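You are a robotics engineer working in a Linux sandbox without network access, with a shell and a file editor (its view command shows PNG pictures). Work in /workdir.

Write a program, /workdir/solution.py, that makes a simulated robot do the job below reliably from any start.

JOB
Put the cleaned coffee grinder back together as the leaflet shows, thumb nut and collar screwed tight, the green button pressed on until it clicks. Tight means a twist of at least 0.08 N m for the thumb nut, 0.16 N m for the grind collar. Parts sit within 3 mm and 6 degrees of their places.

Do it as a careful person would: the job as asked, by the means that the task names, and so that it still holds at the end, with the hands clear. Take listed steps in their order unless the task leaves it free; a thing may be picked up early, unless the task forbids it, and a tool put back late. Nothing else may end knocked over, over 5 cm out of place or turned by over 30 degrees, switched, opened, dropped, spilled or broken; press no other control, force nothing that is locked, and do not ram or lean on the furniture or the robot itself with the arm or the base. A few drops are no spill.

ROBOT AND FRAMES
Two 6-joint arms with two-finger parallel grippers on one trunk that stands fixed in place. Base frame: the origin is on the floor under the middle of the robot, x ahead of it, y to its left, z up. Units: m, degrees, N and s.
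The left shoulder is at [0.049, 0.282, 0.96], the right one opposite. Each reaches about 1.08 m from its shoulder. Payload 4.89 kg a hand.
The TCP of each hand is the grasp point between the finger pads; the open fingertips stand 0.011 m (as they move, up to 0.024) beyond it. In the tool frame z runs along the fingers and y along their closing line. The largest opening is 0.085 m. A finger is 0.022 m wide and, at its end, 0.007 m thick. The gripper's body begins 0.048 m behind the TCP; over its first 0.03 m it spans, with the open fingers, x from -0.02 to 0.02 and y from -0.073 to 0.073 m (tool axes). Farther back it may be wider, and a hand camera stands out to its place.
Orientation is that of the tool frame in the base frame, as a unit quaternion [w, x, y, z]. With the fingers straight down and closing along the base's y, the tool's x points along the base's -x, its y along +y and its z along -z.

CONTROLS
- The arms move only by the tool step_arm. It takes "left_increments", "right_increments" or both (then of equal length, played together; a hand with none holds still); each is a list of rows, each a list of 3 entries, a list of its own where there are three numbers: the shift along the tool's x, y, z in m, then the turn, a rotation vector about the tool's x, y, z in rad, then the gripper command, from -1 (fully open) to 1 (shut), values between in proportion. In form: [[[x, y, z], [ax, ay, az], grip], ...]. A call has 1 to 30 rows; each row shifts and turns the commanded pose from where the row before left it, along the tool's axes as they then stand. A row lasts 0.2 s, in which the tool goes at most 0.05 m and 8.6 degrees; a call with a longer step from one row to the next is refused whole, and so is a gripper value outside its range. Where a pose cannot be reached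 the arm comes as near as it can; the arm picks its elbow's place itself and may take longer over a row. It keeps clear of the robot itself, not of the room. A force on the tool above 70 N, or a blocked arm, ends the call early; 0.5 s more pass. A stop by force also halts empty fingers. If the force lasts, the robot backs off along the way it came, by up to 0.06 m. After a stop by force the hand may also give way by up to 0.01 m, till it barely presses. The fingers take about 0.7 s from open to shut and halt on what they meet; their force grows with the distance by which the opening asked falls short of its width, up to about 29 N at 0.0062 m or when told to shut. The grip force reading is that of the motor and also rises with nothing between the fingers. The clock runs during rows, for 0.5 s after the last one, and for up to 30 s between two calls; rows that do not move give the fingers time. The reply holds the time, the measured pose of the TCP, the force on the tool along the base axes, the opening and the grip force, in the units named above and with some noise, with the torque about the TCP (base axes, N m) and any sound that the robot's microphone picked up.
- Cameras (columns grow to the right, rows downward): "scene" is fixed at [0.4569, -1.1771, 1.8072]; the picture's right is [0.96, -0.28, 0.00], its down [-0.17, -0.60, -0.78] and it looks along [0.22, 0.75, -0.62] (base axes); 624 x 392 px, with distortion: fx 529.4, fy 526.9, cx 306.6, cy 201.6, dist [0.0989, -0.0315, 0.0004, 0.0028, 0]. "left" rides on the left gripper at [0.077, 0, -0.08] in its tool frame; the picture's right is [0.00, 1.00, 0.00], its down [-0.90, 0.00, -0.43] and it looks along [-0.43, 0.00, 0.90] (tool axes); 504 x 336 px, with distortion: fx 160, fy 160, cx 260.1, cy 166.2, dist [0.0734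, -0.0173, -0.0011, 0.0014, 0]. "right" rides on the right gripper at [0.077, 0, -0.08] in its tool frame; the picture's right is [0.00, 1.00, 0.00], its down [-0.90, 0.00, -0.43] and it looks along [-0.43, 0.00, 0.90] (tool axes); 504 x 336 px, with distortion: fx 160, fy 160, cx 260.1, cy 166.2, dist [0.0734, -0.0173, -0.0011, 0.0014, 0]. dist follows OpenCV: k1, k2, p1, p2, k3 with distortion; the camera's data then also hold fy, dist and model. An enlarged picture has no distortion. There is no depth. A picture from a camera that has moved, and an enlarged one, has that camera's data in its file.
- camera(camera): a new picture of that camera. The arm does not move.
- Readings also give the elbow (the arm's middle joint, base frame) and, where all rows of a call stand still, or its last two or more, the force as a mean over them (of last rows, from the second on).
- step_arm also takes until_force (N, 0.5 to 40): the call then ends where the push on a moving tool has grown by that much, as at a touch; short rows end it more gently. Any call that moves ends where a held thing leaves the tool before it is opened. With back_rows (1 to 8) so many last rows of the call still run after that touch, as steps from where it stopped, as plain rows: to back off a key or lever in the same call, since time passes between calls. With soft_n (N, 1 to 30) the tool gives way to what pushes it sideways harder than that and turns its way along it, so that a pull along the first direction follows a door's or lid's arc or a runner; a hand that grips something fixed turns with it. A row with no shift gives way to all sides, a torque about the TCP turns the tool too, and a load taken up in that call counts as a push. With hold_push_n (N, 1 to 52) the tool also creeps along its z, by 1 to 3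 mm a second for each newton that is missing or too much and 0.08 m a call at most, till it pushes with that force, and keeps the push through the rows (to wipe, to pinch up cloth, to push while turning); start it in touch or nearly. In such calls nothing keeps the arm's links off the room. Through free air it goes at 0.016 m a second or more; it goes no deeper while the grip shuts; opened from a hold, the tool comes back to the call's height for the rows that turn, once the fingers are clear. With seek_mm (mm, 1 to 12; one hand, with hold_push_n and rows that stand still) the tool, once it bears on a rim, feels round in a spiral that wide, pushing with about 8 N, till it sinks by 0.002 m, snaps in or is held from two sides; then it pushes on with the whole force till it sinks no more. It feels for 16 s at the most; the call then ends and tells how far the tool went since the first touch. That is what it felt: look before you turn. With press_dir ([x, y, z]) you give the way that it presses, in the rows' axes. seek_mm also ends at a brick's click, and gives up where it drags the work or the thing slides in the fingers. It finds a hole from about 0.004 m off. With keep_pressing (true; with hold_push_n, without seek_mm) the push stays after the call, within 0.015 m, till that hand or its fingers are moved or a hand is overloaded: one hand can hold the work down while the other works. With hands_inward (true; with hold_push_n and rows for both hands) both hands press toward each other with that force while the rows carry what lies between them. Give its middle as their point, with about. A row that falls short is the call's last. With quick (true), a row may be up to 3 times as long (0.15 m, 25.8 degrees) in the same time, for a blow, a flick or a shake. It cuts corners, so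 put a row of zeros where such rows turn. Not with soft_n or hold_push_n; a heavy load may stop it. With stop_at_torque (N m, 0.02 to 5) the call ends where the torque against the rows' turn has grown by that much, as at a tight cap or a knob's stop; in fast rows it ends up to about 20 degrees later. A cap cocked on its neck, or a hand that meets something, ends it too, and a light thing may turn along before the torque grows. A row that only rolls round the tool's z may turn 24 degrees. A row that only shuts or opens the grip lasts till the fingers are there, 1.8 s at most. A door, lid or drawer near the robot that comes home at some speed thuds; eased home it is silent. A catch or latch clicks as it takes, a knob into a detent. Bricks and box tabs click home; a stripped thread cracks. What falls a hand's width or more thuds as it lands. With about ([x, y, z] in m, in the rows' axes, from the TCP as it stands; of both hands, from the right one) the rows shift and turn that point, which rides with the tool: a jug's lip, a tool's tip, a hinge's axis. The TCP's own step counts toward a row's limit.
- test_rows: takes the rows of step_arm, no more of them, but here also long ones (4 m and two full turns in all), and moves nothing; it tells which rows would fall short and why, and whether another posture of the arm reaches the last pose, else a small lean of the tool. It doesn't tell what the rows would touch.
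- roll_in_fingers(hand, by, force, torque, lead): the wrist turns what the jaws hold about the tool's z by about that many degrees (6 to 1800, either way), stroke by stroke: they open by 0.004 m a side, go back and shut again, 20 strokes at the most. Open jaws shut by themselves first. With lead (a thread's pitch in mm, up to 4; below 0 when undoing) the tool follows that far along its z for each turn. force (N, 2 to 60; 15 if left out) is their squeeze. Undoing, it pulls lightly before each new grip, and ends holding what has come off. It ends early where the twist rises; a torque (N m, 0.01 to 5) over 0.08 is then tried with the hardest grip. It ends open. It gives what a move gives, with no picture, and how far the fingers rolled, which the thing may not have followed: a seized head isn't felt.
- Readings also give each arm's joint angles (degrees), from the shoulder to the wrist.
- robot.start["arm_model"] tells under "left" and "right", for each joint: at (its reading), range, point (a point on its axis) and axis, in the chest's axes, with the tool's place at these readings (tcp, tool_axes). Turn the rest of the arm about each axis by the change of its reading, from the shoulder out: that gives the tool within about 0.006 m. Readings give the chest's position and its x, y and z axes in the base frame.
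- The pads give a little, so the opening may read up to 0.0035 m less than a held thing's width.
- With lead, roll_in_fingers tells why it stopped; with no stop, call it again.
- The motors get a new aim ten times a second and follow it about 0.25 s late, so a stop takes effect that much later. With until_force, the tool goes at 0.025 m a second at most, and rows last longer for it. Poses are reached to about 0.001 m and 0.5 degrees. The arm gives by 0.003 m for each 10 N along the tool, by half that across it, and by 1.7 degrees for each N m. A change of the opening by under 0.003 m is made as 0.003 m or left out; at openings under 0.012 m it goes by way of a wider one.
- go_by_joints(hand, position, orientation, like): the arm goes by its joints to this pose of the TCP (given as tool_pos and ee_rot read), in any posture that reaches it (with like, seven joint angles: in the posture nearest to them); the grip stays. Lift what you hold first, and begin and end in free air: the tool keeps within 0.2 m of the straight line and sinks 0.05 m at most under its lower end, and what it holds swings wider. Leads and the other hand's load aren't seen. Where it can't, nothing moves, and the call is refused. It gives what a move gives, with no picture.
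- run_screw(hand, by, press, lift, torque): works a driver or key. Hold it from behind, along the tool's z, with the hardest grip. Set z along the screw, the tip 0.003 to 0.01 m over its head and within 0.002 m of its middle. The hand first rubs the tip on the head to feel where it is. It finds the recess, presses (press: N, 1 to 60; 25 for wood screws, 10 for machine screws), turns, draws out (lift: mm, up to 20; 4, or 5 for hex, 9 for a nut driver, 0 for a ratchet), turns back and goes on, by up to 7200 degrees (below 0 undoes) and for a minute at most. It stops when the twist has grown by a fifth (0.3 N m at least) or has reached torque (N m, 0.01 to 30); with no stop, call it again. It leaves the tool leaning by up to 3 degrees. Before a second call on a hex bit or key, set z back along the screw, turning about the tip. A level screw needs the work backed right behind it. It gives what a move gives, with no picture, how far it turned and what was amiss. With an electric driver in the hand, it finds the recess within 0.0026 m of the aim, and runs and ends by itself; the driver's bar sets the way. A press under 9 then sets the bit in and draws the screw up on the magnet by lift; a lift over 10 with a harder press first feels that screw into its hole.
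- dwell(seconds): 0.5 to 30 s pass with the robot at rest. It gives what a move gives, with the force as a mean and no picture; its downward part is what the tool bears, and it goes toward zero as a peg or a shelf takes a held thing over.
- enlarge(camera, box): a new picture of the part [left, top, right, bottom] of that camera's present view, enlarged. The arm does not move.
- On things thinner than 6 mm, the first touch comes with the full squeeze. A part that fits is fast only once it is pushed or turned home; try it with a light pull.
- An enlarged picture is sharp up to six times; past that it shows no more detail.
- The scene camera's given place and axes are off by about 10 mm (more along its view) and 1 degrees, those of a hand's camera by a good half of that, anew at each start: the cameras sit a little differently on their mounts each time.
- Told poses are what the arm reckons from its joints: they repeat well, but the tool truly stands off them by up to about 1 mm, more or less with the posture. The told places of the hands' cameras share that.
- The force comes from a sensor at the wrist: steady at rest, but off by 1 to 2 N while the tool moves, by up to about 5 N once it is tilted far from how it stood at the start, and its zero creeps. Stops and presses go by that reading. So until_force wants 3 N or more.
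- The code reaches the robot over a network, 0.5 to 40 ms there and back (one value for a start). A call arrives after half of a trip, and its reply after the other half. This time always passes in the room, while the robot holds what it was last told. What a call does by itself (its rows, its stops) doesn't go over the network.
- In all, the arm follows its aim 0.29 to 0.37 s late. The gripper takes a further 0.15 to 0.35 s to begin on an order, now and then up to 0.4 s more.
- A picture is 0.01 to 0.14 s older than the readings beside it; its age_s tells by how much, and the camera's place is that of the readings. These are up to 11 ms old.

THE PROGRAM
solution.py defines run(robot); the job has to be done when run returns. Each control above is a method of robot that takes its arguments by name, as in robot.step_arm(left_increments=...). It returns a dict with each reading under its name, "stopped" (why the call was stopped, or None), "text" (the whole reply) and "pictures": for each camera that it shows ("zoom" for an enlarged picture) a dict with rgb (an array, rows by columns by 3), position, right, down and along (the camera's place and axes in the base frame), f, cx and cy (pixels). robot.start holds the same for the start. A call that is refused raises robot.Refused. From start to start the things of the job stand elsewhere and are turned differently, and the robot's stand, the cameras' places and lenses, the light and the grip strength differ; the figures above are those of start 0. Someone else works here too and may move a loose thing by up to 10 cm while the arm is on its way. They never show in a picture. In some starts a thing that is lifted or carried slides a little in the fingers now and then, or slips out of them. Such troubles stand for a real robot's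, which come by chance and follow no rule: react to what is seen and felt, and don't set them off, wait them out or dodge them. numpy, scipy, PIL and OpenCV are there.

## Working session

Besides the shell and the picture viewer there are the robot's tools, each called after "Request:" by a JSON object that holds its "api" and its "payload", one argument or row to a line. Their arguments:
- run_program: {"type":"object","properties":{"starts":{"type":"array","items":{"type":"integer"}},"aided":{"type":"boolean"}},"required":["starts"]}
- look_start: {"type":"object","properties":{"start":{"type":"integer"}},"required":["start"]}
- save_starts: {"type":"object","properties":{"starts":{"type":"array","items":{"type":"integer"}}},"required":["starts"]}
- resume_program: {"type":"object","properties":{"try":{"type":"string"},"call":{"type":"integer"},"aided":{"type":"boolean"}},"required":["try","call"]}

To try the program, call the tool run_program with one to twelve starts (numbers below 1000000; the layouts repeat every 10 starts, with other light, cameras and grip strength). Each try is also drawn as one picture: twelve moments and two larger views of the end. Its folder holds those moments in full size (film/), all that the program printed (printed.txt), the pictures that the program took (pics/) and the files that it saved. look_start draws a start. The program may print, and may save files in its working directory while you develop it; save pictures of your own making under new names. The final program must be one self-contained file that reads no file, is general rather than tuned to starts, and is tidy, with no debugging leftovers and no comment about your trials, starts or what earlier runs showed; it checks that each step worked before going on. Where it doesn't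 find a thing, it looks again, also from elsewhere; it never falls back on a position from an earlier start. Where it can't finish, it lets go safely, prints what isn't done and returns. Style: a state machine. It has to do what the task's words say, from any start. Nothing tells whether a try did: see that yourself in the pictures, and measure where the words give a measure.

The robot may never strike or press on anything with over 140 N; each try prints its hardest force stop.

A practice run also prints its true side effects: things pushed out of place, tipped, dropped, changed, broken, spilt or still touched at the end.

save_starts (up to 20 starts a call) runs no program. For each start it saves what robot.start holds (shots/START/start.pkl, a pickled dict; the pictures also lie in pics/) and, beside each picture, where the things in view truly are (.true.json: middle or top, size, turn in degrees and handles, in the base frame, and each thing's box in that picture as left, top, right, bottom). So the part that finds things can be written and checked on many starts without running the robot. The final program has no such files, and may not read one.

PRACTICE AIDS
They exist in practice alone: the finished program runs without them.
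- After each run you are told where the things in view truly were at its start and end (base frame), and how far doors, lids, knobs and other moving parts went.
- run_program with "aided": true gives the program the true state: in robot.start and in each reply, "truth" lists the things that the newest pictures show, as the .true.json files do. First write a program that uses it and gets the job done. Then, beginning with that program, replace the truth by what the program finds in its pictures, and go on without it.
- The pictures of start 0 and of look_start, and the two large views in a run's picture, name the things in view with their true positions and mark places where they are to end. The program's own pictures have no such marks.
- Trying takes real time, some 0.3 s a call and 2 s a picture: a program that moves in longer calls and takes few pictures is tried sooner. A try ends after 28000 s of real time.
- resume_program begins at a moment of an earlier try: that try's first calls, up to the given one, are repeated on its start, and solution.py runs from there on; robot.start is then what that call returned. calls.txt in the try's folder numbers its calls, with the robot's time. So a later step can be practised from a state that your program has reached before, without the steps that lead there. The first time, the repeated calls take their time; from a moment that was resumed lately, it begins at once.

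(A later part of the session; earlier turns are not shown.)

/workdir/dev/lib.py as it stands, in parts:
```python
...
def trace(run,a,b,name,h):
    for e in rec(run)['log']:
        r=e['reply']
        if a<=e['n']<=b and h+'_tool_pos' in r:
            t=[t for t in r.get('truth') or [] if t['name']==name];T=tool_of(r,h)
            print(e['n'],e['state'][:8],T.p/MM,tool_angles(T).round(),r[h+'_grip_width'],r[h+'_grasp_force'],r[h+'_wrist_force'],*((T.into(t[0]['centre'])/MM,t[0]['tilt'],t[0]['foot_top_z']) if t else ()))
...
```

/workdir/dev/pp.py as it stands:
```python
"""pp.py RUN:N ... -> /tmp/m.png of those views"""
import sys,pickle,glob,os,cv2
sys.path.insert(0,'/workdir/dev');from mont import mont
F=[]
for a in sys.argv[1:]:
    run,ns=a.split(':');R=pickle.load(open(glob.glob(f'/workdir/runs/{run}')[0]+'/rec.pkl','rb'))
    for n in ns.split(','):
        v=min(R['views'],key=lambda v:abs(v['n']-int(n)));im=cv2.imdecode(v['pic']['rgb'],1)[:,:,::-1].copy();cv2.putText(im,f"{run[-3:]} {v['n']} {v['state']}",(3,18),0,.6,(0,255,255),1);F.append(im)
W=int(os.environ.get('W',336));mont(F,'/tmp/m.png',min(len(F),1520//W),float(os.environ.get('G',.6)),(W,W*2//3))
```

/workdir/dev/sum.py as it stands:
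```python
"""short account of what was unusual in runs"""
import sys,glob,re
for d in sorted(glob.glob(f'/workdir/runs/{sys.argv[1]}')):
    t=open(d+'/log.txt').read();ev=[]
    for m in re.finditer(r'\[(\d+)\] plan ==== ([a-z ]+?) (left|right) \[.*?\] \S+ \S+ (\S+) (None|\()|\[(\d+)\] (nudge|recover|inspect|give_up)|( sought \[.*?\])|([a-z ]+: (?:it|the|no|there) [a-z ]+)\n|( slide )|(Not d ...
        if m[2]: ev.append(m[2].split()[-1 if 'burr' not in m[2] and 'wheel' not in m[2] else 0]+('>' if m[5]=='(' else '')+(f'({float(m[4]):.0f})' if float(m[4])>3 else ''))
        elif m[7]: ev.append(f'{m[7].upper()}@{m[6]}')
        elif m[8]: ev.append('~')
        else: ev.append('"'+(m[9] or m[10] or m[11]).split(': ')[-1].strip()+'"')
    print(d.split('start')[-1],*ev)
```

Request:
{"api": "run_program", "payload": {
  "starts": [133,140,141,142,144,145,146,147],
  "aided": true
}}

```text
start 133: the program ran to its end; ended at 803 s after 438 calls; force stops 0; side effects: none; picture: runs/063_start133/film.png
truly, at the start (base frame, m): grinder body middle [0.736, -0.102, 0.917], turned -98.0 degrees; paddle wheel middle [0.943, -0.124, 0.828], turned -55.0 degrees; cone burr middle [0.801, 0.029, 0.831], turned -63.0 degrees; ring burr middle [0.92, 0.197, 0.835], turned 102.0 degrees; gasket middle [0.77, 0.264, 0.827], turned -87.0 degrees; bean hopper middle [0.674, -0.278, 0.864], turned -85.0 degrees; finger guard middle [0.936, 0.083, 0.849], turned 27.0 degrees; hopper lid middle [0.62, -0.617, 0.836], turned 76.0 degrees; grounds cup middle [0.905, 0.333, 0.857], turned -126.0 degrees; thumb nut middle [0.626, -0.383, 0.829], turned 29.0 degrees; grind collar middle [0.652, 0.098, 0.847], turned -73.0 degrees; start button middle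 [0.727, 0.167, 0.829], turned 28.0 degrees; leaflet middle [0.859, -0.486, 0.955], turned -97.0 degrees
truly, at the end (base frame, m): grinder body middle [0.736, -0.102, 0.917], turned -98.0 degrees; paddle wheel middle [0.776, -0.108, 0.978], turned -55.0 degrees; cone burr middle [0.776, -0.108, 0.993], turned -65.0 degrees; ring burr middle [0.776, -0.108, 0.993], turned 82.0 degrees; gasket middle [0.776, -0.108, 1.006], turned -85.0 degrees; bean hopper middle [0.776, -0.107, 1.054], turned -86.0 degrees; finger guard middle [0.776, -0.107, 1.046], turned 23.0 degrees; hopper lid middle [0.776, -0.107, 1.104], turned 121.0 degrees; grounds cup middle [0.691, -0.097, 0.871], turned -138.0 degrees; grind collar middle [0.775, -0.108, 0.997], turned -71.0 degrees; start button middle [0.648, -0.143, 0.844], turned 29.0 degrees
truly, parts that move: top workshop drawer slides from 0 (shut) to 306 (open) mm: 0 at the start, 0 to 0 on the way, 0 at the end; top plan drawer slides from 0 (shut) to 306 (open) mm: 0 at the start, 0 to 0 on the way, 0 at the end; third workshop drawer slides from 0 (shut) to 306 (open) mm: 0 at the start, 0 to 0 on the way, 0 at the end; third plan drawer slides from 0 (shut) to 306 (open) mm: 0 at the start, 0 to 0 on the way, 0 at the end; top guest drawer slides from 0 (shut) to 306 (open) mm: 0 at the start, 0 to 0 on the way, 0 at the end; top spare drawer slides from 0 (shut) to 306 (open) mm: 0 at the start, 0 to 0 on the way, 0 at the end
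last finish:hopper lid calls 438 time 803.4 cpu 51

start 140: the program ran to its end; ended at 839 s after 451 calls; force stops 0; side effects: none; picture: runs/063_start140/film.png
truly, at the start (base frame, m): grinder body middle [0.762, -0.008, 0.917], turned 81.0 degrees; paddle wheel middle [0.906, 0.119, 0.828], turned 94.0 degrees; cone burr middle [0.662, 0.183, 0.831], turned -159.0 degrees; ring burr middle [0.879, 0.443, 0.835], turned 49.0 degrees; gasket middle [0.847, 0.344, 0.827], turned -137.0 degrees; bean hopper middle [0.751, -0.294, 0.864], turned 88.0 degrees; finger guard middle [0.908, 0.214, 0.849], turned 73.0 degrees; hopper lid middle [0.81, -0.542, 0.836], turned -64.0 degrees; grounds cup middle [0.968, 0.05, 0.857], turned -6.0 degrees; thumb nut middle [0.837, -0.399, 0.829], turned 148.0 degrees; grind collar middle [0.7, 0.387, 0.847], turned -159.0 degrees; start button middle [0.758, 0.159, 0.829], turned 58.0 degrees
truly, at the end (base frame, m): grinder body middle [0.762, -0.008, 0.917], turned 81.0 degrees; paddle wheel middle [0.723, -0.002, 0.978], turned 94.0 degrees; cone burr middle [0.723, -0.001, 0.993], turned -158.0 degrees; ring burr middle [0.723, -0.002, 0.993], turned 79.0 degrees; gasket middle [0.724, -0.002, 1.006], turned -146.0 degrees; bean hopper middle [0.723, -0.001, 1.054], turned 86.0 degrees; finger guard middle [0.723, -0.001, 1.046], turned 71.0 degrees; hopper lid middle [0.723, 0.0, 1.104], turned -65.0 degrees; grounds cup middle [0.807, -0.015, 0.871], turned 70.0 degrees; grind collar middle [0.723, -0.002, 0.997], turned -156.0 degrees; start button middle [0.851, 0.031, 0.844], turned 57.0 degrees
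truly, parts that move: top plan drawer slides from 0 (shut) to 306 (open) mm: 0 at the start, 0 to 0 on the way, 0 at the end; top workshop drawer slides from 0 (shut) to 306 (open) mm: 0 at the start, 0 to 0 on the way, 0 at the end; third plan drawer slides from 0 (shut) to 306 (open) mm: 0 at the start, 0 to 0 on the way, 0 at the end; third workshop drawer slides from 0 (shut) to 306 (open) mm: 0 at the start, 0 to 0 on the way, 0 at the end; top guest drawer slides from 0 (shut) to 306 (open) mm: 0 at the start, 0 to 0 on the way, 0 at the end; third guest drawer slides from 0 (shut) to 306 (open) mm: 0 at the start, 0 to 0 on the way, 0 at the end; top spare drawer slides from 0 (shut) to 306 (open) mm: 0 at the start, 0 to 0 on the way, 0 at the end
last finish:hopper lid calls 451 time 839.4 cpu 64

start 141: the program ran to its end; ended at 888 s after 453 calls; force stops 0; side effects: none; picture: runs/063_start141/film.png
truly, at the start (base frame, m): grinder body middle [0.789, -0.059, 0.917], turned -92.0 degrees; paddle wheel middle [0.82, 0.122, 0.828], turned -105.0 degrees; cone burr middle [0.684, 0.214, 0.831], turned 55.0 degrees; ring burr middle [0.744, 0.42, 0.835], turned 85.0 degrees; gasket middle [0.901, 0.197, 0.827], turned -33.0 degrees; bean hopper middle [0.731, -0.256, 0.864], turned 176.0 degrees; finger guard middle [0.996, 0.195, 0.849], turned 63.0 degrees; hopper lid middle [0.705, -0.476, 0.836], turned 166.0 degrees; grounds cup middle [0.964, 0.103, 0.857], turned -73.0 degrees; thumb nut middle [0.765, -0.368, 0.829], turned 34.0 degrees; grind collar middle [0.77, 0.286, 0.847], turned -44.0 degrees; start button middle [0.863, 0.32, 0.829], turned -4.0 degrees
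truly, at the end (base frame, m): grinder body middle [0.789, -0.059, 0.917], turned -92.0 degrees; paddle wheel middle [0.829, -0.06, 0.978], turned -85.0 degrees; cone burr middle [0.829, -0.061, 0.993], turned 57.0 degrees; ring burr middle [0.829, -0.061, 0.993], turned 90.0 degrees; gasket middle [0.829, -0.061, 1.006], turned -37.0 degrees; bean hopper middle [0.829, -0.06, 1.054], turned 173.0 degrees; finger guard middle [0.83, -0.06, 1.046], turned 60.0 degrees; hopper lid middle [0.83, -0.061, 1.104], turned 163.0 degrees; grounds cup middle [0.743, -0.057, 0.871], turned -74.0 degrees; grind collar middle [0.829, -0.06, 0.997], turned -45.0 degrees; start button middle [0.706, -0.107, 0.844], turned -6.0 degrees
truly, parts that move: top workshop drawer slides from 0 (shut) to 306 (open) mm: 0 at the start, 0 to 0 on the way, 0 at the end; top plan drawer slides from 0 (shut) to 306 (open) mm: 0 at the start, 0 to 0 on the way, 0 at the end; third workshop drawer slides from 0 (shut) to 306 (open) mm: 0 at the start, 0 to 0 on the way, 0 at the end; top guest drawer slides from 0 (shut) to 306 (open) mm: 0 at the start, 0 to 0 on the way, 0 at the end; third plan drawer slides from 0 (shut) to 306 (open) mm: 0 at the start, 0 to 0 on the way, 0 at the end; third guest drawer slides from 0 (shut) to 306 (open) mm: 0 at the start, 0 to 0 on the way, 0 at the end; top spare drawer slides from 0 (shut) to 306 (open) mm: 0 at the start, 0 to 0 on the way, 0 at the end
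last finish:hopper lid calls 453 time 887.9 cpu 52

start 142: the program ran to its end; ended at 1595 s after 1046 calls; force stops 0; side effects: grinder guard on the floor; picture: runs/063_start142/film.png
truly, at the start (base frame, m): grinder body middle [0.82, -0.048, 0.917], turned -95.0 degrees; paddle wheel middle [0.73, 0.1, 0.828], turned 35.0 degrees; cone burr middle [0.805, 0.068, 0.831], turned -111.0 degrees; ring burr middle [0.876, 0.087, 0.835], turned -9.0 degrees; bean hopper middle [0.711, -0.205, 0.864], turned -74.0 degrees; finger guard middle [0.746, 0.324, 0.849], turned -161.0 degrees; hopper lid middle [0.642, -0.528, 0.836], turned 164.0 degrees; grounds cup middle [1.001, 0.223, 0.857], turned -166.0 degrees; thumb nut middle [0.753, -0.358, 0.829], turned 104.0 degrees; grind collar middle [0.825, 0.235, 0.847], turned 112.0 degrees; start button middle [0.901, 0.177, 0.829], turned 84.0 degrees
truly, at the end (base frame, m): grinder body middle [0.82, -0.048, 0.917], turned -95.0 degrees; bean hopper middle [0.86, -0.052, 1.054], turned -71.0 degrees; finger guard middle [0.171, 0.209, 0.019], turned -53.0 degrees; hopper lid middle [0.642, -0.528, 0.836], turned 164.0 degrees; grounds cup middle [0.774, -0.045, 0.871], turned -170.0 degrees; grind collar middle [0.86, -0.052, 0.997], turned 116.0 degrees; start button middle [0.735, -0.093, 0.844], turned 87.0 degrees
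truly, parts that move: top workshop drawer slides from 0 (shut) to 306 (open) mm: 0 at the start, 0 to 0 on the way, 0 at the end; top plan drawer slides from 0 (shut) to 306 (open) mm: 0 at the start, 0 to 0 on the way, 0 at the end; third workshop drawer slides from 0 (shut) to 306 (open) mm: 0 at the start, 0 to 0 on the way, 0 at the end; third plan drawer slides from 0 (shut) to 306 (open) mm: 0 at the start, 0 to 0 on the way, 0 at the end; top guest drawer slides from 0 (shut) to 306 (open) mm: 0 at the start, 0 to 0 on the way, 0 at the end; third guest drawer slides from 0 (shut) to 306 (open) mm: 0 at the start, 0 to 0 on the way, 0 at the end; top service drawer slides from 0 (shut) to 264 (open) mm: 0 at the start, 0 to 0 on the way, 0 at the end; third service drawer slides from 0 (shut) to 264 (open) mm: 0 at the start, 0 to 0 on the way, 0 at the end
last finish:finger guard calls 1046 time 1594.9 cpu 405

start 144: the program ran to its end; ended at 746 s after 412 calls; force stops 0; side effects: none; picture: runs/063_start144/film.png
truly, at the start (base frame, m): grinder body middle [0.793, 0.203, 0.917], turned -82.0 degrees; paddle wheel middle [0.98, 0.251, 0.828], turned 77.0 degrees; cone burr middle [0.732, 0.579, 0.831], turned -163.0 degrees; ring burr middle [0.598, 0.583, 0.835], turned -4.0 degrees; gasket middle [0.637, 0.33, 0.827], turned -74.0 degrees; bean hopper middle [0.736, 0.014, 0.864], turned -65.0 degrees; finger guard middle [0.733, 0.345, 0.849], turned 144.0 degrees; hopper lid middle [0.77, -0.127, 0.836], turned -72.0 degrees; grounds cup middle [0.683, 0.436, 0.857], turned -57.0 degrees; thumb nut middle [0.861, -0.207, 0.829], turned -106.0 degrees; grind collar middle [0.848, 0.365, 0.847], turned 49.0 degrees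; start button middle [0.776, 0.495, 0.829], turned 120.0 degrees
truly, at the end (base frame, m): grinder body middle [0.793, 0.203, 0.917], turned -82.0 degrees; paddle wheel middle [0.832, 0.208, 0.978], turned 81.0 degrees; cone burr middle [0.833, 0.208, 0.993], turned -166.0 degrees; ring burr middle [0.833, 0.208, 0.993], turned -82.0 degrees; gasket middle [0.833, 0.208, 1.006], turned -78.0 degrees; bean hopper middle [0.833, 0.208, 1.054], turned -64.0 degrees; finger guard middle [0.834, 0.208, 1.046], turned 145.0 degrees; hopper lid middle [0.834, 0.208, 1.104], turned -65.0 degrees; grounds cup middle [0.748, 0.197, 0.871], turned -71.0 degrees; thumb nut middle [0.833, 0.208, 1.009], turned -106.0 degrees; grind collar middle [0.833, 0.208, 0.997], turned 54.0 degrees; start button middle [0.72, 0.14, 0.844], turned 120.0 degrees
truly, parts that move: top workshop drawer slides from 0 (shut) to 306 (open) mm: 0 at the start, 0 to 0 on the way, 0 at the end; top plan drawer slides from 0 (shut) to 306 (open) mm: 0 at the start, 0 to 0 on the way, 0 at the end; third workshop drawer slides from 0 (shut) to 306 (open) mm: 0 at the start, 0 to 0 on the way, 0 at the end; third plan drawer slides from 0 (shut) to 306 (open) mm: 0 at the start, 0 to 0 on the way, 0 at the end; top guest drawer slides from 0 (shut) to 306 (open) mm: 0 at the start, 0 to 0 on the way, 0 at the end; third guest drawer slides from 0 (shut) to 306 (open) mm: 0 at the start, 0 to 0 on the way, 0 at the end; top spare drawer slides from 0 (shut) to 306 (open) mm: 0 at the start, 0 to 0 on the way, 0 at the end
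last finish:hopper lid calls 412 time 746.3 cpu 41

start 145: the program ran to its end; ended at 746 s after 388 calls; force stops 0; side effects: none; picture: runs/063_start145/film.png
truly, at the start (base frame, m): grinder body middle [0.795, -0.243, 0.917], turned 82.0 degrees; paddle wheel middle [0.843, 0.034, 0.828], turned 123.0 degrees; cone burr middle [0.806, 0.219, 0.831], turned 40.0 degrees; ring burr middle [0.823, -0.085, 0.835], turned 165.0 degrees; gasket middle [1.014, -0.002, 0.827], turned -164.0 degrees; bean hopper middle [0.677, -0.461, 0.864], turned 69.0 degrees; finger guard middle [0.727, 0.148, 0.849], turned 75.0 degrees; hopper lid middle [0.627, -0.636, 0.836], turned 177.0 degrees; grounds cup middle [0.907, -0.099, 0.857], turned 96.0 degrees; thumb nut middle [0.662, -0.198, 0.829], turned -79.0 degrees; grind collar middle [0.984, 0.194, 0.847], turned -129.0 degrees; start button middle [0.846, -0.033, 0.829], turned -164.0 degrees
truly, at the end (base frame, m): grinder body middle [0.795, -0.243, 0.917], turned 82.0 degrees; paddle wheel middle [0.755, -0.237, 0.978], turned 124.0 degrees; cone burr middle [0.756, -0.238, 0.993], turned 46.0 degrees; ring burr middle [0.755, -0.238, 0.993], turned 84.0 degrees; gasket middle [0.755, -0.238, 1.006], turned 171.0 degrees; bean hopper middle [0.755, -0.237, 1.054], turned 69.0 degrees; finger guard middle [0.756, -0.237, 1.046], turned 75.0 degrees; hopper lid middle [0.755, -0.236, 1.104], turned 176.0 degrees; grounds cup middle [0.84, -0.25, 0.871], turned -121.0 degrees; thumb nut middle [0.755, -0.237, 1.009], turned -78.0 degrees; grind collar middle [0.755, -0.237, 0.997], turned -127.0 degrees; start button middle [0.882, -0.202, 0.844], turned 151.0 degrees
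truly, parts that move: top plan drawer slides from 0 (shut) to 306 (open) mm: 0 at the start, 0 to 0 on the way, 0 at the end; top workshop drawer slides from 0 (shut) to 306 (open) mm: 0 at the start, 0 to 0 on the way, 0 at the end; third plan drawer slides from 0 (shut) to 306 (open) mm: 0 at the start, 0 to 0 on the way, 0 at the end; third workshop drawer slides from 0 (shut) to 306 (open) mm: 0 at the start, 0 to 0 on the way, 0 at the end; top guest drawer slides from 0 (shut) to 306 (open) mm: 0 at the start, 0 to 0 on the way, 0 at the end; third guest drawer slides from 0 (shut) to 306 (open) mm: 0 at the start, 0 to 0 on the way, 0 at the end; top spare drawer slides from 0 (shut) to 306 (open) mm: 0 at the start, 0 to 0 on the way, 0 at the end
last finish:hopper lid calls 388 time 746.5 cpu 42

start 146: the program ran to its end; ended at 885 s after 472 calls; force stops 0; side effects: none; picture: runs/063_start146/film.png
truly, at the start (base frame, m): grinder body middle [0.797, 0.066, 0.917], turned -66.0 degrees; paddle wheel middle [0.969, 0.019, 0.828], turned 29.0 degrees; cone burr middle [0.967, 0.297, 0.831], turned 85.0 degrees; ring burr middle [0.741, 0.369, 0.835], turned 162.0 degrees; gasket middle [0.827, 0.416, 0.827], turned 29.0 degrees; bean hopper middle [0.735, -0.186, 0.864], turned -103.0 degrees; finger guard middle [0.916, 0.439, 0.849], turned -167.0 degrees; hopper lid middle [0.772, -0.511, 0.836], turned -72.0 degrees; grounds cup middle [0.849, 0.29, 0.857], turned 43.0 degrees; thumb nut middle [0.67, -0.088, 0.829], turned -66.0 degrees; grind collar middle [0.968, 0.15, 0.847], turned 94.0 degrees; start button middle [0.647, 0.012, 0.829], turned -134.0 degrees
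truly, at the end (base frame, m): grinder body middle [0.777, 0.075, 0.917], turned -65.0 degrees; paddle wheel middle [0.813, 0.092, 0.978], turned 33.0 degrees; cone burr middle [0.813, 0.091, 0.993], turned 85.0 degrees; ring burr middle [0.814, 0.091, 0.993], turned 114.0 degrees; gasket middle [0.814, 0.091, 1.006], turned 31.0 degrees; bean hopper middle [0.813, 0.091, 1.054], turned -102.0 degrees; finger guard middle [0.814, 0.092, 1.046], turned -156.0 degrees; hopper lid middle [0.813, 0.091, 1.104], turned -67.0 degrees; grounds cup middle [0.735, 0.054, 0.871], turned 45.0 degrees; thumb nut middle [0.813, 0.091, 1.009], turned -60.0 degrees; grind collar middle [0.813, 0.091, 0.997], turned 100.0 degrees; start button middle [0.726, -0.007, 0.844], turned -131.0 degrees
truly, parts that move: top plan drawer slides from 0 (shut) to 306 (open) mm: 0 at the start, 0 to 0 on the way, 0 at the end; third plan drawer slides from 0 (shut) to 306 (open) mm: 0 at the start, 0 to 0 on the way, 0 at the end; top guest drawer slides from 0 (shut) to 306 (open) mm: 0 at the start, 0 to 0 on the way, 0 at the end; top workshop drawer slides from 0 (shut) to 306 (open) mm: 0 at the start, 0 to 0 on the way, 0 at the end; third workshop drawer slides from 0 (shut) to 306 (open) mm: 0 at the start, 0 to 0 on the way, 0 at the end; top spare drawer slides from 0 (shut) to 306 (open) mm: 0 at the start, 0 to 0 on the way, 0 at the end; third guest drawer slides from 0 (shut) to 306 (open) mm: 0 at the start, 0 to 0 on the way, 0 at the end
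last finish:hopper lid calls 472 time 884.9 cpu 76

start 147: the program ran to its end; ended at 904 s after 479 calls; force stops 0; side effects: none; picture: runs/063_start147/film.png
truly, at the start (base frame, m): grinder body middle [0.818, -0.096, 0.917], turned -81.0 degrees; paddle wheel middle [0.744, 0.236, 0.828], turned -22.0 degrees; cone burr middle [0.714, 0.014, 0.831], turned 72.0 degrees; ring burr middle [0.78, 0.114, 0.835], turned -18.0 degrees; gasket middle [1.005, 0.001, 0.827], turned 114.0 degrees; bean hopper middle [0.758, -0.268, 0.864], turned -18.0 degrees; finger guard middle [0.902, 0.344, 0.849], turned -34.0 degrees; hopper lid middle [0.836, -0.596, 0.836], turned -16.0 degrees; grounds cup middle [0.959, 0.13, 0.857], turned 103.0 degrees; thumb nut middle [0.819, -0.395, 0.829], turned -174.0 degrees; grind collar middle [0.749, 0.347, 0.847], turned -131.0 degrees; start button middle [0.719, 0.167, 0.829], turned 24.0 degrees
truly, at the end (base frame, m): grinder body middle [0.818, -0.096, 0.917], turned -81.0 degrees; paddle wheel middle [0.857, -0.09, 0.978], turned -20.0 degrees; cone burr middle [0.858, -0.089, 0.993], turned 66.0 degrees; ring burr middle [0.858, -0.09, 0.993], turned -81.0 degrees; gasket middle [0.858, -0.09, 1.006], turned 99.0 degrees; bean hopper middle [0.858, -0.09, 1.054], turned -15.0 degrees; finger guard middle [0.858, -0.09, 1.046], turned -25.0 degrees; hopper lid middle [0.858, -0.09, 1.104], turned -14.0 degrees; grounds cup middle [0.773, -0.105, 0.871], turned 158.0 degrees; grind collar middle [0.857, -0.09, 0.997], turned -124.0 degrees; start button middle [0.747, -0.161, 0.844], turned 25.0 degrees
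truly, parts that move: top workshop drawer slides from 0 (shut) to 306 (open) mm: 0 at the start, 0 to 0 on the way, 0 at the end; top plan drawer slides from 0 (shut) to 306 (open) mm: 0 at the start, 0 to 0 on the way, 0 at the end; third workshop drawer slides from 0 (shut) to 306 (open) mm: 0 at the start, 0 to 0 on the way, 0 at the end; third plan drawer slides from 0 (shut) to 306 (open) mm: 0 at the start, 0 to 0 on the way, 0 at the end; top guest drawer slides from 0 (shut) to 306 (open) mm: 0 at the start, 0 to 0 on the way, 0 at the end; third guest drawer slides from 0 (shut) to 306 (open) mm: 0 at the start, 0 to 0 on the way, 0 at the end; top spare drawer slides from 0 (shut) to 306 (open) mm: 0 at the start, 0 to 0 on the way, 0 at the end
last finish:hopper lid calls 479 time 904.0 cpu 47
```

```bash
cd /workdir; python3 dev/sum.py '063_*' | cut -c1-400; grep -n -A14 "==== finger guard" runs/063_start142/log.txt | cut -c1-220 | head -60; grep -A12 "==== gasket" runs/063_start133/log.txt | cut -c1-200; cat dev/slips.py
```

```text
133 button cup paddle cone nut ring ~ gasket NUDGE@297 collar hopper guard(3) lid "put together"
140 button ~ cup(7) "it slipped out of the fingers" RECOVER@72 INSPECT@101 cup(8) paddle cone nut ring gasket collar hopper guard lid "put together"
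141 button cup paddle cone nut ring gasket NUDGE@292 collar hopper guard>(7) guard lid "put together"
142 button cup paddle cone nut INSPECT@137 INSPECT@165 nut> "the hand met something on its way down" RECOVER@182 INSPECT@206 nut> INSPECT@231 nut INSPECT@251 nut INSPECT@270 nut ring gasket(4) collar hopper ~ guard>(6) RECOVER@585 "it slipped out of the fingers" RECOVER@588 "no hand can take it to its seat" RECOVER@739 INSPECT@778 INSPECT@820 INSPECT@857 INSPECT@896 INSPECT@935 INSPECT@962 INSPECT
144 button cup paddle ~ cone nut ring gasket collar hopper guard lid "put together"
145 button cup paddle cone nut ring ring ~ gasket(3) collar hopper guard lid "put together"
146 "slide" button cup paddle(4) paddle(4) ~ cone nut ring ~ ~ gasket NUDGE@329 NUDGE@343 collar hopper guard lid "put together"
147 button cup paddle cone nut ring ~ gasket collar hopper guard>(6) guard guard lid "put together"
210:[571] next_part [571] plan ==== finger guard left [0. 0. 0.] 14 0 6.2 (array([0.74, 0.13, 0.82]), 0)
211-[571] approach  seen finger guard [-0.13  0.52] 0.97
212-[577] grasp  width 0.014 40.7 [-0.69  0.12  1.11] [ 0.11 -0.   -0.59]
213-[580] carry [583] set_down  in hand [0.24 0.   0.24] 0.0 1.0
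214-   [585] stop: row 10 (left hand): touch
215-finger guard: something stands on the spot meant for it
216-[585] recover [586] carry    [588] stop: row 10 (left hand): the held thing left the tool
217-finger guard: it slipped out of the fingers
218-[588] recover    [589] >> heard: thud, thud
219-[589] survey grinder scores [np.float64(0.4), np.float64(0.37), np.float64(0.35), np.float64(0.32)] 0.38 [ 0. -3.  0.]
220-grinder [860.3  -53.55 822.36] 175.1747109220755
221-[599] search  seen hopper lid [ 0.43 -0.53] 0.73
222- lies finger guard 121/78:0.60 121/78:0.59 121/-111:0.51 0/0:0.36
223- lies finger guard 121/124:0.50 121/-1:0.46 121/-1:0.46 0/0:0.43
224- lies finger guard 121/137:0.65 121/144:0.64 0/0:0.39 121/-100:0.39
[268] next_part [268] plan ==== gasket left [105.  20.   0.] 36 -20 0.46 None
[268] approach  seen gasket [ 0.39 -0.04] 0.93
[273] grasp    [275] stop: row 9 (left hand): touch
 counter [-0.78  0.25 -5.12] [0.1 1.4 0.3]
 width 0.0364 3.5 [-0.17  0.63 -0.1 ] [-0.78  0.05 -0.02]
[278] carry [280] align  grinder [-0.22  0.08  0.66] -0.14 0.76
 in hand [0.04 0.67 0.16] 0.0 0.9
[286] seat  down [-0.47 -0.66  8.1 ] [ 0.2  1.1 -0.5]
[287] release [289] check  sits [-0.39 -0.55  3.06] 7.6 0.97 False
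 grinder [ 0.29  0.6  -0.65] -0.14 0.39
 sits [-0.15 -0.25  2.29] 7.1 0.96 False
    truth xy [-0.31 -0.62] z [177. 197.] tilt 7 yaw 13 body [0.736, -0.102] -98.0
[297] nudge  nudge [-1.  -0.9  0.9] [2.6  4.53 5.48]
import glob,pickle,sys,numpy as np
for d in sorted(sum([glob.glob(f'/workdir/runs/{p}') for p in sys.argv[1:]],[])):
    try: R=pickle.load(open(d+'/rec.pkl','rb'))
    except Exception as e: continue
    L=R['log'];t0=None;out=[]
    for a,e in zip(L,L[1:]):
        r=e['reply']
        if e['state'].startswith('grasp') and 'time_s' in r: t0=r['time_s']
        if r.get('stopped') and 'left the tool' in r['stopped'] and 'gasket' not in e['state']:
            h='left' if 'left_increments' in e['args'] else 'right'
            out.append(f"{e['n']} {e['state']} t={r['time_s']:.0f} since lift {r['time_s']-(t0 or 0):.1f} w {a['reply'].get(h+'_grip_width')}->{r[h+'_grip_width']} F {a['reply'].get(h+'_grasp_force')} {r['stopped'][11:18]}")
    if out: print(d[14:],' | '.join(out))
```

```bash
cd /workdir && dev/py <<'E'
trace('063_start142',576,590,'finger guard','left')
for e in rec('063_start142')['log']:
    if e['n'] in (585,588): print(e['n'],len(e['args']['left_increments']),{k:v for k,v in e['args'].items() if 'incr' not in k},np.round([r[0] for r in e['args']['left_increments']],3).tolist(),e['reply']['stopped'])
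trace('063_start142',128,140,'thumb nut','right')
E
grep -n -A62 "==== thumb nut" runs/063_start142/log.txt | cut -c1-200 | head -75
```

```text
576 approach [747.7 323.  927.4] [ 0.  0. -0.] 0.0305 0.1 [0.2, 0.3, 1.0] [ 1.7   1.32 78.4 ] 0 [0.822, 0.877]
578 grasp:fi [747.  323.6 878.5] [ 0. -0.  0.] 0.0305 0.0 [-0.7, 0.0, 0.9] [ 1.12  0.28 29.5 ] 0 [0.822, 0.877]
579 grasp:fi [747.  323.6 878.6] [ 0. -0.  0.] 0.014 40.7 [-0.7, 0.2, 1.0] [ 1.11  0.29 28.6 ] 0 [0.822, 0.877]
580 grasp:fi [746.7 323.3 924.9] [ 0. -0.  0.] 0.014 40.5 [-0.3, 0.5, 0.1] [ 0.81  0.59 28.9 ] 0 [0.869, 0.924]
582 carry:fi [739.1 127.7 966. ] [ 0. -0.  0.] 0.014 40.8 [-0.7, 0.5, 0.4] [ 0.22  0.18 29.  ] 0 [0.909, 0.965]
583 carry:fi [740.  128.  925.7] [ 0. -0.  0.] 0.014 41.0 [0.1, 0.0, 0.6] [ 1.11  0.89 28.7 ] 0 [0.869, 0.924]
585 set_down [740.2 128.2 895. ] [ 0. -0.  0.] 0.0135 40.7 [-0.7, 0.6, 1.3] [ 0.38 -0.38 45.  ] 0 [0.822, 0.877]
586 recover: [740.2 128.2 895. ] [ 0. -0.  0.] 0.0135 41.0 [-0.6, 0.7, 0.6] [ 0.38 -0.38 45.  ] 0 [0.822, 0.877]
588 carry:fi [675.2 -98.7 984.4] [-49.   0.   0.] 0.0 33.0 [-0.4, 0.2, 1.2] [  13.25 -137.4   175.45] 71 [0.766, 0.849]
589 recover: [675.1 -98.6 984.3] [-49.   0.   0.] 0.0 33.1 [-0.4, 0.1, 0.6] [ 569.41 -178.23  964.77] 121 [-0.017, 0.056]
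585 11 {'until_force': 4} [[-0.0, -0.0, 0.004], [-0.0, -0.0, 0.004], [-0.0, -0.0, 0.004], [-0.0, -0.0, 0.004], [-0.0, -0.0, 0.004], [-0.0, -0.0, 0.004], [-0.0, -0.0, 0.004], [-0.0, -0.0, 0.004], [-0.0, -0.0, 0.004], [-0.0, -0.0, 0.004], [-0.0, -0.0, 0.004]] stopped in row 10 (left hand): the force on the tool changed by as much as was asked; the commanded pose now lies on the row's line, as far along as the tool got
588 14 {} [[-0.0, 0.0, -0.04], [-0.0, 0.0, -0.04], [0.009, -0.031, -0.001], [0.005, -0.032, -0.001], [0.001, -0.032, -0.001], [-0.003, -0.032, -0.001], [-0.006, -0.032, -0.001], [-0.01, -0.031, -0.001], [-0.014, -0.029, -0.001], [-0.017, -0.028, -0.001], [-0.02, -0.025, -0.001], [-0.023, -0.023, -0.001], [0.0, 0.0, 0.0], [0.0, 0.0, 0.0]] stopped in row 10 (left hand): the held thing left the tool; the commanded pose is now the measured one
129 approach [ 740.3 -257.6 1059.5] [-17.  20.   1.] 0.0359 0.1 [-1.1, -1.2, -0.5] [-118.99  -94.11  200.89] 0 [0.822, 0.836]
130 approach [ 750.4 -360.2  926. ] [-143.   20.   -0.] 0.0359 0.2 [1.5, 1.1, 1.3] [-30.45   0.39  92.16] 0 [0.822, 0.836]
131 approach [ 750.7 -360.5  886.9] [-143.   20.    0.] 0.0359 0.1 [1.4, 0.9, 1.0] [-16.52  -0.85  55.59] 0 [0.822, 0.836]
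133 grasp:th [ 750.4 -359.9  850.6] [-142.   20.   -0.] 0.0359 0.1 [1.5, 1.5, 1.7] [-4.29  0.2  21.41] 0 [0.822, 0.836]
134 grasp:th [ 750.4 -359.9  850.7] [-142.   20.   -0.] 0.0184 40.9 [1.7, 1.4, 1.7] [-4.33  0.2  21.51] 0 [0.822, 0.836]
135 grasp:th [ 750.6 -360.1  885.7] [-142.   20.   -0.] 0.0 33.1 [1.6, 0.7, 1.0] [-31.45  -4.31  46.83] 90 [0.822, 0.84]
136 grasp:th [ 750.6 -360.2  885.7] [-142.   20.   -0.] 0.0348 0.1 [1.7, 0.8, 0.8] [-31.39  -4.39  46.85] 90 [0.822, 0.84]
137 grasp:th [ 750.4 -359.9  886.7] [-142.   20.   -0.] 0.0348 0.0 [1.7, 0.9, 0.6] [-31.76  -4.03  47.79] 90 [0.822, 0.84]
139 inspect: [ 699.9 -358.6  951.9] [ 61. -15.  -0.] 0.0348 0.0 [1.5, 0.7, 0.8] [ 19.57 -34.99 120.11] 90 [0.822, 0.84]
140 inspect: [ 692.1 -358.7  949.1] [ 90. -20.  -0.] 0.0348 0.1 [0.8, 0.4, 0.4] [ 46.2  -44.69 108.96] 90 [0.822, 0.84]
61:[126] next_part [126] plan ==== thumb nut right [-142.5   20.     0. ] 19 -20 0.47 None
62-[126] approach  seen thumb nut [-0.52  0.97] 0.67
63-[132] grasp  width 0.0184 40.9 [1.61 1.4  1.61] [-0.17 -0.01  0.41]
64-   [135] stop: row 8 (right hand): the held thing left the tool
65-[137] next_part [137] inspect  lies thumb nut 90/-76:0.67 90/24:0.66 90/35:0.62 180/0:0.56 0/0:0.49
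66- truly [ 5.07 -0.55  0.58] 90
67-[143] search  seen finger guard [0.46 0.76] 0.97
68- seen ring burr [0.7  0.64] 0.95
69- seen hopper lid [ 0.54 -0.36] 0.74
70- seen gasket [-0.23 -0.03] 0.96
71- seen grind collar [0.64 1.68] 0.78
72- seen bean hopper [ 0.11 -0.08] 0.96
73- seen thumb nut [1.1  0.09] 0.43
74- seen thumb nut [-3.45  0.38] 0.53
75- lies thumb nut 90/155:1.20 90/-20:0.64 90/-20:0.64 180/0:0.59 0/0:0.56
76-missing []
77-[165] next_part [165] inspect  lies thumb nut 90/-113:0.88 90/66:0.85 90/66:0.85 180/0:0.57 0/0:0.53
78- truly [ 49.82 997.38   0.16] 90
79- lies thumb nut 90/-37:0.79 90/72:0.59 90/-112:0.58 180/0:0.46 0/0:0.39
80- truly [  55.23 1007.63    0.16] 90
81:[175] plan ==== thumb nut left [143.35 -38.     0.  ] 19 -52.0 2.02 (array([0.74, 0.11, 0.82]), 0)
82-[175] approach  seen thumb nut [-1.32  2.72] 0.41
83-[180] grasp    [181] stop: row 6 (left hand): touch
84-thumb nut: the hand met something on its way down
85-[182] recover [182] survey grinder scores [np.float64(0.57), np.float64(0.51), np.float64(0.49), np.float64(0.43)] 0.62 [ 0. -3.  0.]
86-grinder [859.7  -53.24 822.21] 175.3944573797802
87-[191] search  seen finger guard [0.35 0.66] 0.97
88- seen ring burr [0.87 0.6 ] 0.96
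89- seen hopper lid [ 0.3  -0.43] 0.75
90- seen gasket [-0.09  0.24] 0.95
91- seen grind collar [0.5 1.6] 0.83
92- seen bean hopper [0.16 0.25] 0.96
93- seen thumb nut [-0.9  1.6] 0.47
94-missing []
95-[206] next_part [206] inspect  lies thumb nut 90/-154:1.59 90/25:1.08 90/25:1.08 180/0:0.79 0/0:0.66
96- truly [-0.47 -0.9   0.71] 90
97- lies thumb nut 90/-154:1.51 90/-154:1.51 90/25:1.10 180/0:0.68 0/0:0.61
98- truly [-0.07 -0.41  0.71] 90
99:[217] plan ==== thumb nut right [-154.42   48.      0.  ] 19 42.0 1.62 (array([ 0.7 , -0.39,  0.82]), 0)
100-[217] approach  seen thumb nut [-0.7 -0.1] 0.99
101-[221] grasp  width 0.0189 40.5 [3.56 3.08 4.42] [-0.03 -0.01  0.62]
102-[224] carry [226] set_down  in hand [ 0.67  0.09 -0.59] 0.0 0.99
103-   [229] stop: row 4 (right hand): touch
104-[231] next_part [231] inspect  lies thumb nut 0/0:1.72 180/0:1.07 90/-125:1.00 90/57:0.65 90/57:0.65
105- truly [ 0.42 -0.26  0.21] 0
106- lies thumb nut 0/0:1.59 180/0:1.00 90/-126:0.67 90/-28:0.62 90/-28:0.62
107- truly [0.82 0.   0.21] 0
108:[241] plan ==== thumb nut right [  0. -20.   0.] 19 20 0.85 None
109-[241] approach  seen thumb nut [-0.7   0.31] 0.98
110-[246] grasp  width 0.0189 40.5 [1.81 1.04 1.55] [-0.39 -0.71 -0.01]
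111-   [249] stop: row 7 (right hand): the held thing left the tool
112-[251] next_part [251] inspect  lies thumb nut 0/0:1.73 180/0:1.10 90/-125:1.08 90/-126:1.04 90/55:0.70
113- truly [ 0.61 -0.92  0.21] 0
114- lies thumb nut 0/0:1.70 180/0:1.07 90/-127:0.68 90/120:0.67 90/120:0.67
115- truly [ 0.7  -0.64  0.21] 0
116:[260] plan ==== thumb nut right [ 22.5 -10.    0. ] 19 10 1.08 None
117-[260] approach  seen thumb nut [-0.69  0.15] 0.98
118-[265] grasp  width 0.0189 40.6 [1.05 0.44 1.48] [ 0.09 -0.62 -0.63]
119-   [268] stop: row 9 (right hand): the held thing left the tool
120-[270] next_part [270] inspect  lies thumb nut 0/0:1.76 180/0:1.11 90/-148:1.09 90/-153:1.04 90/32:0.59
121- truly [-1.21 -0.16  0.21] 0
122- lies thumb nut 0/0:1.71 180/0:1.06 90/-148:0.79 90/-149:0.79 90/33:0.58
123- truly [-0.5   0.16  0.21] 0
124:[279] plan ==== thumb nut right [-142.5   10.     0. ] 19 -10 1.08 None
125-[279] approach  seen thumb nut [ 0.06 -0.14] 0.9
126-[284] grasp  width 0.0189 41.1 [ 1.2  -0.07  1.32] [ 0.   -0.09 -1.13]
127-[287] carry [289] align  grinder [-0.03  1.13 -0.31] -0.48 0.77
128- in hand [ 0.21  0.16 -0.62] 0.0 0.85
129-[294] seat    [295] stop: row 12 (right hand): touch
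130- down [-0.04 -0.17  6.95] [0.5 0.  1.5]
131-[295] release [297] check  sits [-0.29 -0.41  1.31] 0.0 0.89 True
132-    truth xy [-0.2  0.5] z [186. 200.] tilt 0 yaw -130 body [0.82, -0.048] -95.0
133-[298] screw  stroke right 15 [ 77.41 -20.     0.  ]
134- grinder [0.24 0.02 0.  ] 0.14 0.83
135- turned 105 [1.3 4.2 1.8] 0.0 0.0189
```

```bash
cd /workdir && python3 dev/pp.py 063_start142:143,164,165,170,175,180,584 063_start133:289,295,296,297 && cat src/35_find*
```

```text
# ---------------------------------------------------------------- finding things

def level_shifts(half, step):
    return grid(span(half, step), span(half, step), [0])


def colour_match(view, part, places):
    """How well the picture's colours suit the part standing at each of the places."""
    score = np.ones(len(places))
    near = heading(view.camera.p - places)
    for name, radius, height, half in part.colours:
        alive = np.flatnonzero(score > 0.1)
        if len(alive):
            angles = near[alive, None] + np.linspace(-half, half, 13)[:-1] + half / 12 + (180 if half < 0 else 0)
            score[alive] *= view.share(name, places[alive, None] + (radial(angles) * radius + UP * height) * MM)
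    return score


def sightings(view, part, places, step, count=3):
    """The likeliest spots of a standing part, by colour and outline: a list of (score, frame)."""
    places = places[view.holds(view.project(places + UP * part.colours[0][2] * MM), 10)]
    score, found = colour_match(view, part, places), []
    for _ in range(4 * count):
        if len(found) == count or not len(score) or score.max() <= 0.1:
            break
        colours, place = score.max(), places[score.argmax()]
        score[np.linalg.norm(places - place, axis=1) < 12 * MM] = 0
        rim = place + radial(np.arange(0, 360, 30)) * part.colours[0][1] * MM + UP * part.colours[0][2] * MM
        if hidden(rim, view.camera.p, view.blockers).mean() < 0.5:
            frame, _ = best_shift([view], part.edges, Frame(place), level_shifts(8 * MM, step / 2), step / 2)
            frame, outline = best_shift([view], part.edges, frame, level_shifts(step / 2, step / 6), step / 6)
            found.append((outline * np.sqrt(colours), frame))
    return found


def odd_places(view, part, places, known, count=3):
    """Where the counter looks least like bare wood over a patch of the part's size: a list of (score, place)."""
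    eye, found = view.camera.p, []
    places = places[view.holds(view.project(places))]
    places = places[~hidden(places, eye, view.blockers + known, 6 * MM, 0.003)]
    if not len(places):
        return found
    odd = np.maximum(view.colour("not wood"), ramp(np.hypot(*view.slopes(1)).max(-1), 0.04, 0.1))
    odd = sample(cv2.dilate(odd, np.ones((3, 3))), view.project(places))
    patches = KDTree(places).query_ball_point(places, 1.3 * part.extent)
    score = np.array([odd[patch].sum() for patch in patches]) / max(map(len, patches))
    while len(found) < count and score.max() > SIGHTING_SCORE:
        place = places[score.argmax()]
        found.append((score.max(), place + (eye - place) * LEVEL * min(part.radius, part.height) / (eye - place)[2]))
        score[np.linalg.norm(places - place, axis=1) < part.extent + 0.025] = 0
    return found


def spot_red_housing(views, counter):
    """A rough place of the grinder: where all the views see red."""
    places = grid(np.arange(0.4, 1.2, 0.01), np.arange(-0.8, 0.8, 0.01), [counter])
    core = grid(*[span(0.03, 0.03)] * 2, [0.04, 0.07, 0.1])
    score = np.sum([np.sqrt(view.share("red", places[:, None] + core)) for view in views], 0)
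    return places[score.argmax()] if score.max() > 0.6 else None


def find_grinder(views, near, edges, before):
    """The grinder's frame near a rough place, or None. If it was seen before, it still faces much the same way."""
    plate = grid(np.linspace(70, 130, 5), span(60, 20), [14]) * MM

    def scored(starts, half, step):
        found = [best_shift(views, edges, start, level_shifts(half, step), step) for start in starts]
        found = [(score - (not before) * max(view.share("wood", frame.out(plate)) for view in views), frame)
                 for frame, score in found]
        return sorted(found, key=lambda candidate: -candidate[0])

    rough = scored(spins(Frame(near), before.yaw + span(40, 5) if before else np.arange(0, 360, 5)), 0.05, 5 * MM)
    fine = scored([start for _, frame in rough[:4] for start in spins(frame, span(4, 1))], 6 * MM, 2 * MM)
    print("grinder scores", [round(c[0], 2) for c in rough[:4]], round(fine[0][0], 2), (fine[0][1].p - near) / MM)  #D
    return fit_edges(views, edges, fine[0][1], (5, 5, 5, 0, 0, 3))[0] if rough[0][0] > 0.3 else None


def find_leaflet(views, grinder):
    """The leaflet's frame: a light board with the counter's wood before and beside it."""
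    half = LEAFLET_HALF_WIDTH
    rims = [leaflet_points(np.linspace(6 - half, half - 6, 12), [8]),
            leaflet_points([8 - half, half - 8], np.linspace(10, 200, 8))]
    beyond = [grid([12], np.linspace(-half, half, 12), [0]) * MM,
              leaflet_points([-half - 14, half + 14], np.linspace(5, 70, 6))]
    best, places, yaws = None, grid(np.arange(0.55, 1.1, 0.01), grinder.p[1] + span(0.8, 0.01), grinder.p[2:]), span(45, 3)
    for _ in range(2):
        results = []
        for view, yaw in itertools.product(views, yaws):
            score = np.ones(len(places))
            for name, points in zip(("white", "white", "wood", "wood"), rims + beyond):
                alive = score > 0.2
                score[alive] *= view.share(name, places[alive, None] + points @ turn("z", 180 + yaw).T)
            results.append((score.max(), yaw, places[score > score.max() - 0.01].mean(0)))
        score, yaw, place = max(results, key=lambda result: result[0])
        best = Frame(place, turn("z", 180 + yaw)) if score > 0.25 else None
        places, yaws = place + level_shifts(0.02, 2 * MM), yaw + span(3, 0.5)
    return best


def find_wall(views, grinder):
    """A frame on the counter's far edge, with x into the wall: the wood ends there and at the near edge."""
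    results = []
    places = grinder.p + grid(np.arange(0.06, COUNTER_DEPTH, 4 * MM), [0], [0])
    for yaw in span(30, 0.5):
        score = 0
        for view, (depth, out) in itertools.product(views, ((0, radial(yaw)), (-COUNTER_DEPTH, -radial(yaw)))):
            edge = places[:, None] + grid([depth], span(0.5, 0.02), [0]) @ turn("z", yaw).T
            wood = [sample(view.colour("wood"), view.project(edge + out * by)) for by in (-0.008, 0.008, 0.05, 0.1)]
            score = score + (wood[0] * np.prod(1 - np.array(wood[1:]), 0) * view.holds(view.project(edge))).sum(1)
        results.append((score.max(), Frame(places[score.argmax()], turn("z", yaw))))
    return max(results, key=lambda result: result[0])[1]


def locate_loose(view, part, expected):
    """The frame of a part that stands or lies about as it is expected to, or None."""
    shifts = level_shifts(0.003 if expected.lying else 0.012, 0.6 * MM)
    frame, _ = best_shift([view], part.edges, expected, shifts, 0.6 * MM)
    frame, quality = fit_edges([view], part.edges, frame, (5, 5, 0.5, 0, 0, 1.0 * expected.lying))
    frame = frame.shifted((expected.p - frame.p) * UP)
    print(" seen", part.name, (frame.p - expected.p)[:2] / MM, round(quality, 2))  #D
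    unmoved = np.linalg.norm(part.middle(frame) - part.middle(expected)) < 2 * MM
    if quality < (FAIR_FIT if unmoved else CLEAR_FIT) * (1 if expected.upright else 0.6):
        return None
    if part in (RING, PADDLE) and frame.upright:
        return turn_to_tabs(view, frame) if part is RING else turn_to_ribs(view, frame)
    return frame


def support(views, part, frame):
    """How well the pictures bear out the part's outline in the frame."""
    return best_shift(views, part.edges, frame, np.zeros((1, 3)), 0.5 * MM)[1]


def band_share(view, part, frame):
    """How much of the part's band shows its colour, if the part lies in the frame."""
    name, radius, height = part.band
    points = (radial(np.arange(360)) * radius + UP * height) * MM
    behind = part.bodies[0].contains(points + 3 * MM * unit(frame.into(view.camera.p) - points))
    return (sample(view.colour(name), view.project(frame.out(points))) * ~behind).mean()


def ranked(views, edges, starts, shifts, step):
    """Each of the frames at its best shift, the best supported first."""
    found = [best_shift(views, edges, start, shifts, step) for start in starts]
    return [frame for frame, _ in sorted(found, key=lambda candidate: -candidate[1])]


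def swung_frames(part, frame, angles):
    return [frame.swung(part.middle(frame), angle) for angle in angles]


DEBUG = []  #D
def locate_fallen(views, part, place, reach):
    """The frame of a part that lies any way up within reach of a place, and how well its outline is supported."""
    results = []
    for tilt in (0, *part.rests):
        lying = bool(tilt % 180)
        step = min(part.extent / 8, 5 * MM if lying else 2.5 * MM)
        starts = [part.resting(place, tilt, yaw) for yaw in span(180 * lying, 12)]
        rough = ranked(views, part.edges, starts, level_shifts(reach, step), step)
        opposite = [frame for frame in rough if frame.R[:2, 2] @ rough[0].R[:2, 2] < -0.3]
        for start in rough[:2] + opposite[:1]:
            starts = swung_frames(part, start, span(6 * lying, 3))
            start = ranked(views, part.edges, starts, level_shifts(step, step / 4), step / 4)[0]
            frame, quality = fit_edges(views, part.edges, start, (3, 3, 0.5, 0, 0, 3 * lying))
            score = support(views, part, frame)
            marks = np.mean([band_share(view, part, frame) for view in views]) if part.band else 0
            weight = 1 + min(4 * marks, 0.4) + 0.05 * (not tilt)
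            DEBUG.append((tilt, heading(frame.R[:, 2]), score, quality, weight))  #D
            results.append(((score + quality) * weight, frame.shifted((start.p - frame.p) * UP), score))
    print(" lies", part.name, *[f"{r[1].tilt:.0f}/{heading(r[1].R[:, 2]):.0f}:{r[0]:.2f}" for r in sorted(results, key=lambda r: -r[0])[:5]])  #D
    return max(results, key=lambda result: result[0])[1:]


def locate(views, edges, expected, shifts, tilted, freedom, enough=GOOD_FIT):
    """A frame and the quality of its fit: the expected one, unless a shifted or a tilted one is clearly better."""
    def in_sight(frame):
        return sum(len(view.outline(edges, frame)[0]) for view in views)

    def merit(fit):
        return fit[1] * min(in_sight(fit[0]) / samples, 1)

    samples = max(0.9 * in_sight(expected), 1)
    best = fit_edges(views, edges, expected, (1, 1, 1, 0, 0, 0), reaches=(9, 5, 3, 3))
    for starts, free in (([expected], (*freedom[:3], 0, 0, 0)), (tilted, freedom)):
        if best[1] < enough:
            start, _ = max((best_shift(views, edges, start, shifts, 1.5 * MM) for start in starts), key=merit)
            other = fit_edges(views, edges, start, free, reaches=(9, 5, 3, 3))
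            best = other if merit(other) > best[1] + 1 - GOOD_FIT else best
    return best


def locate_in_fingers(view, load):
    """The frame of a held part, which may have slid or swung between the pads. The view is in the tool frame."""
    pads = Frame(0.012 * UP)
    swung = [pads @ Frame(R=R) @ pads.inverse() @ load.frame for R in turn("y", span(36, 6))]
    shifts = grid(span(0.018, 1.5 * MM), [0], np.arange(-0.006, 0.025, 1.5 * MM))
    return locate([view], load.edges, load.frame, shifts, swung, (3, 1, 3, 0.5, 4, 0.5))


def tilted_frames(part, frame, tilts, step):
    """The part's frame tilted about its middle, to all sides in steps of about so many degrees."""
    middle = Frame(part.middle(frame))
    return [middle @ Frame(R=turn("z", way) @ turn("y", tilt) @ turn("z", -way)) @ middle.inverse() @ frame
            for tilt in tilts for way in np.linspace(0, 360, int(360 * np.sin(np.radians(tilt)) / step) + 2)[1:]]


def locate_on_seat(views, part, seat, enough):
    """The frame of a part that has been let go over its seat: it may be stuck or cocked."""
    shifts = grid(*[span(10 * MM, 2 * MM)] * 2, np.arange(0, 0.031, 3 * MM))
    return locate(views, part.edges, seat, shifts, tilted_frames(part, seat, (8, 16, 24), 9), (3, 3, 3, 4, 4, 0), enough)


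def locate_perched(views, part, seat):
    """The frame of a part that has tumbled beside its seat and lies there any way up, or None."""
    step = max(part.extent / 5, 3.5 * MM)
    shifts = grid(*[span(0.025, step)] * 2, np.arange(np.clip(CAP_HEIGHT - part.seat[2], -30, 0) * MM, 0.035, step))
    starts = ranked(views, part.edges, tilted_frames(part, seat, range(0, 181, 20), 20), shifts, step)[:30]
    starts = [frame for start in starts for frame in tilted_frames(part, start, (0, 9), 9) + swung_frames(part, start, (-9, 9))]
    starts = ranked(views, part.edges, starts, grid(*[span(1.5 * step, step / 2.5)] * 3), step / 2.5)[:12]
    fits = [fit_edges(views, part.edges, start, (4, 4, 4, 12, 12, 12), reaches=(9, 7, 5, 3, 3))[0] for start in starts]
    frame = max(fits, key=lambda fit: support(views, part, fit))
    print(" perched", seat.into(part.middle(frame)) / MM, frame.tilt, support(views, part, frame))  #D
    return frame if support(views, part, frame) > PERCHED_SUPPORT else None


def turn_to_tabs(view, frame):
    """The ring burr's frame, turned so that its red tabs lie along y."""
    tab = grid(span(4, 1), [22.5, 24.5], np.linspace(1, 9, 5)) * MM
    tabs = np.vstack([tab, tab * (1, -1, 1)])
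    turned = spins(frame, span(90, 1)[:-1])
    score = view.share("red", np.array([candidate.out(tabs) for candidate in turned]))
    weight = ramp(score, 0.7 * score.max(), score.max() + 1e-6)
    angle = heading(weight @ radial(2 * span(90, 1)[:-1])) / 2
    return frame @ Frame(R=turn("z", angle))


def turn_to_ribs(view, frame):
    """The paddle wheel's frame, turned so that two of its ribs lie along y."""
    turned = spins(frame, span(30, 1)[:-1])
    return max(turned, key=lambda candidate: best_shift([view], rib_edges, candidate, np.zeros((1, 3)), 0.8 * MM)[1])
```

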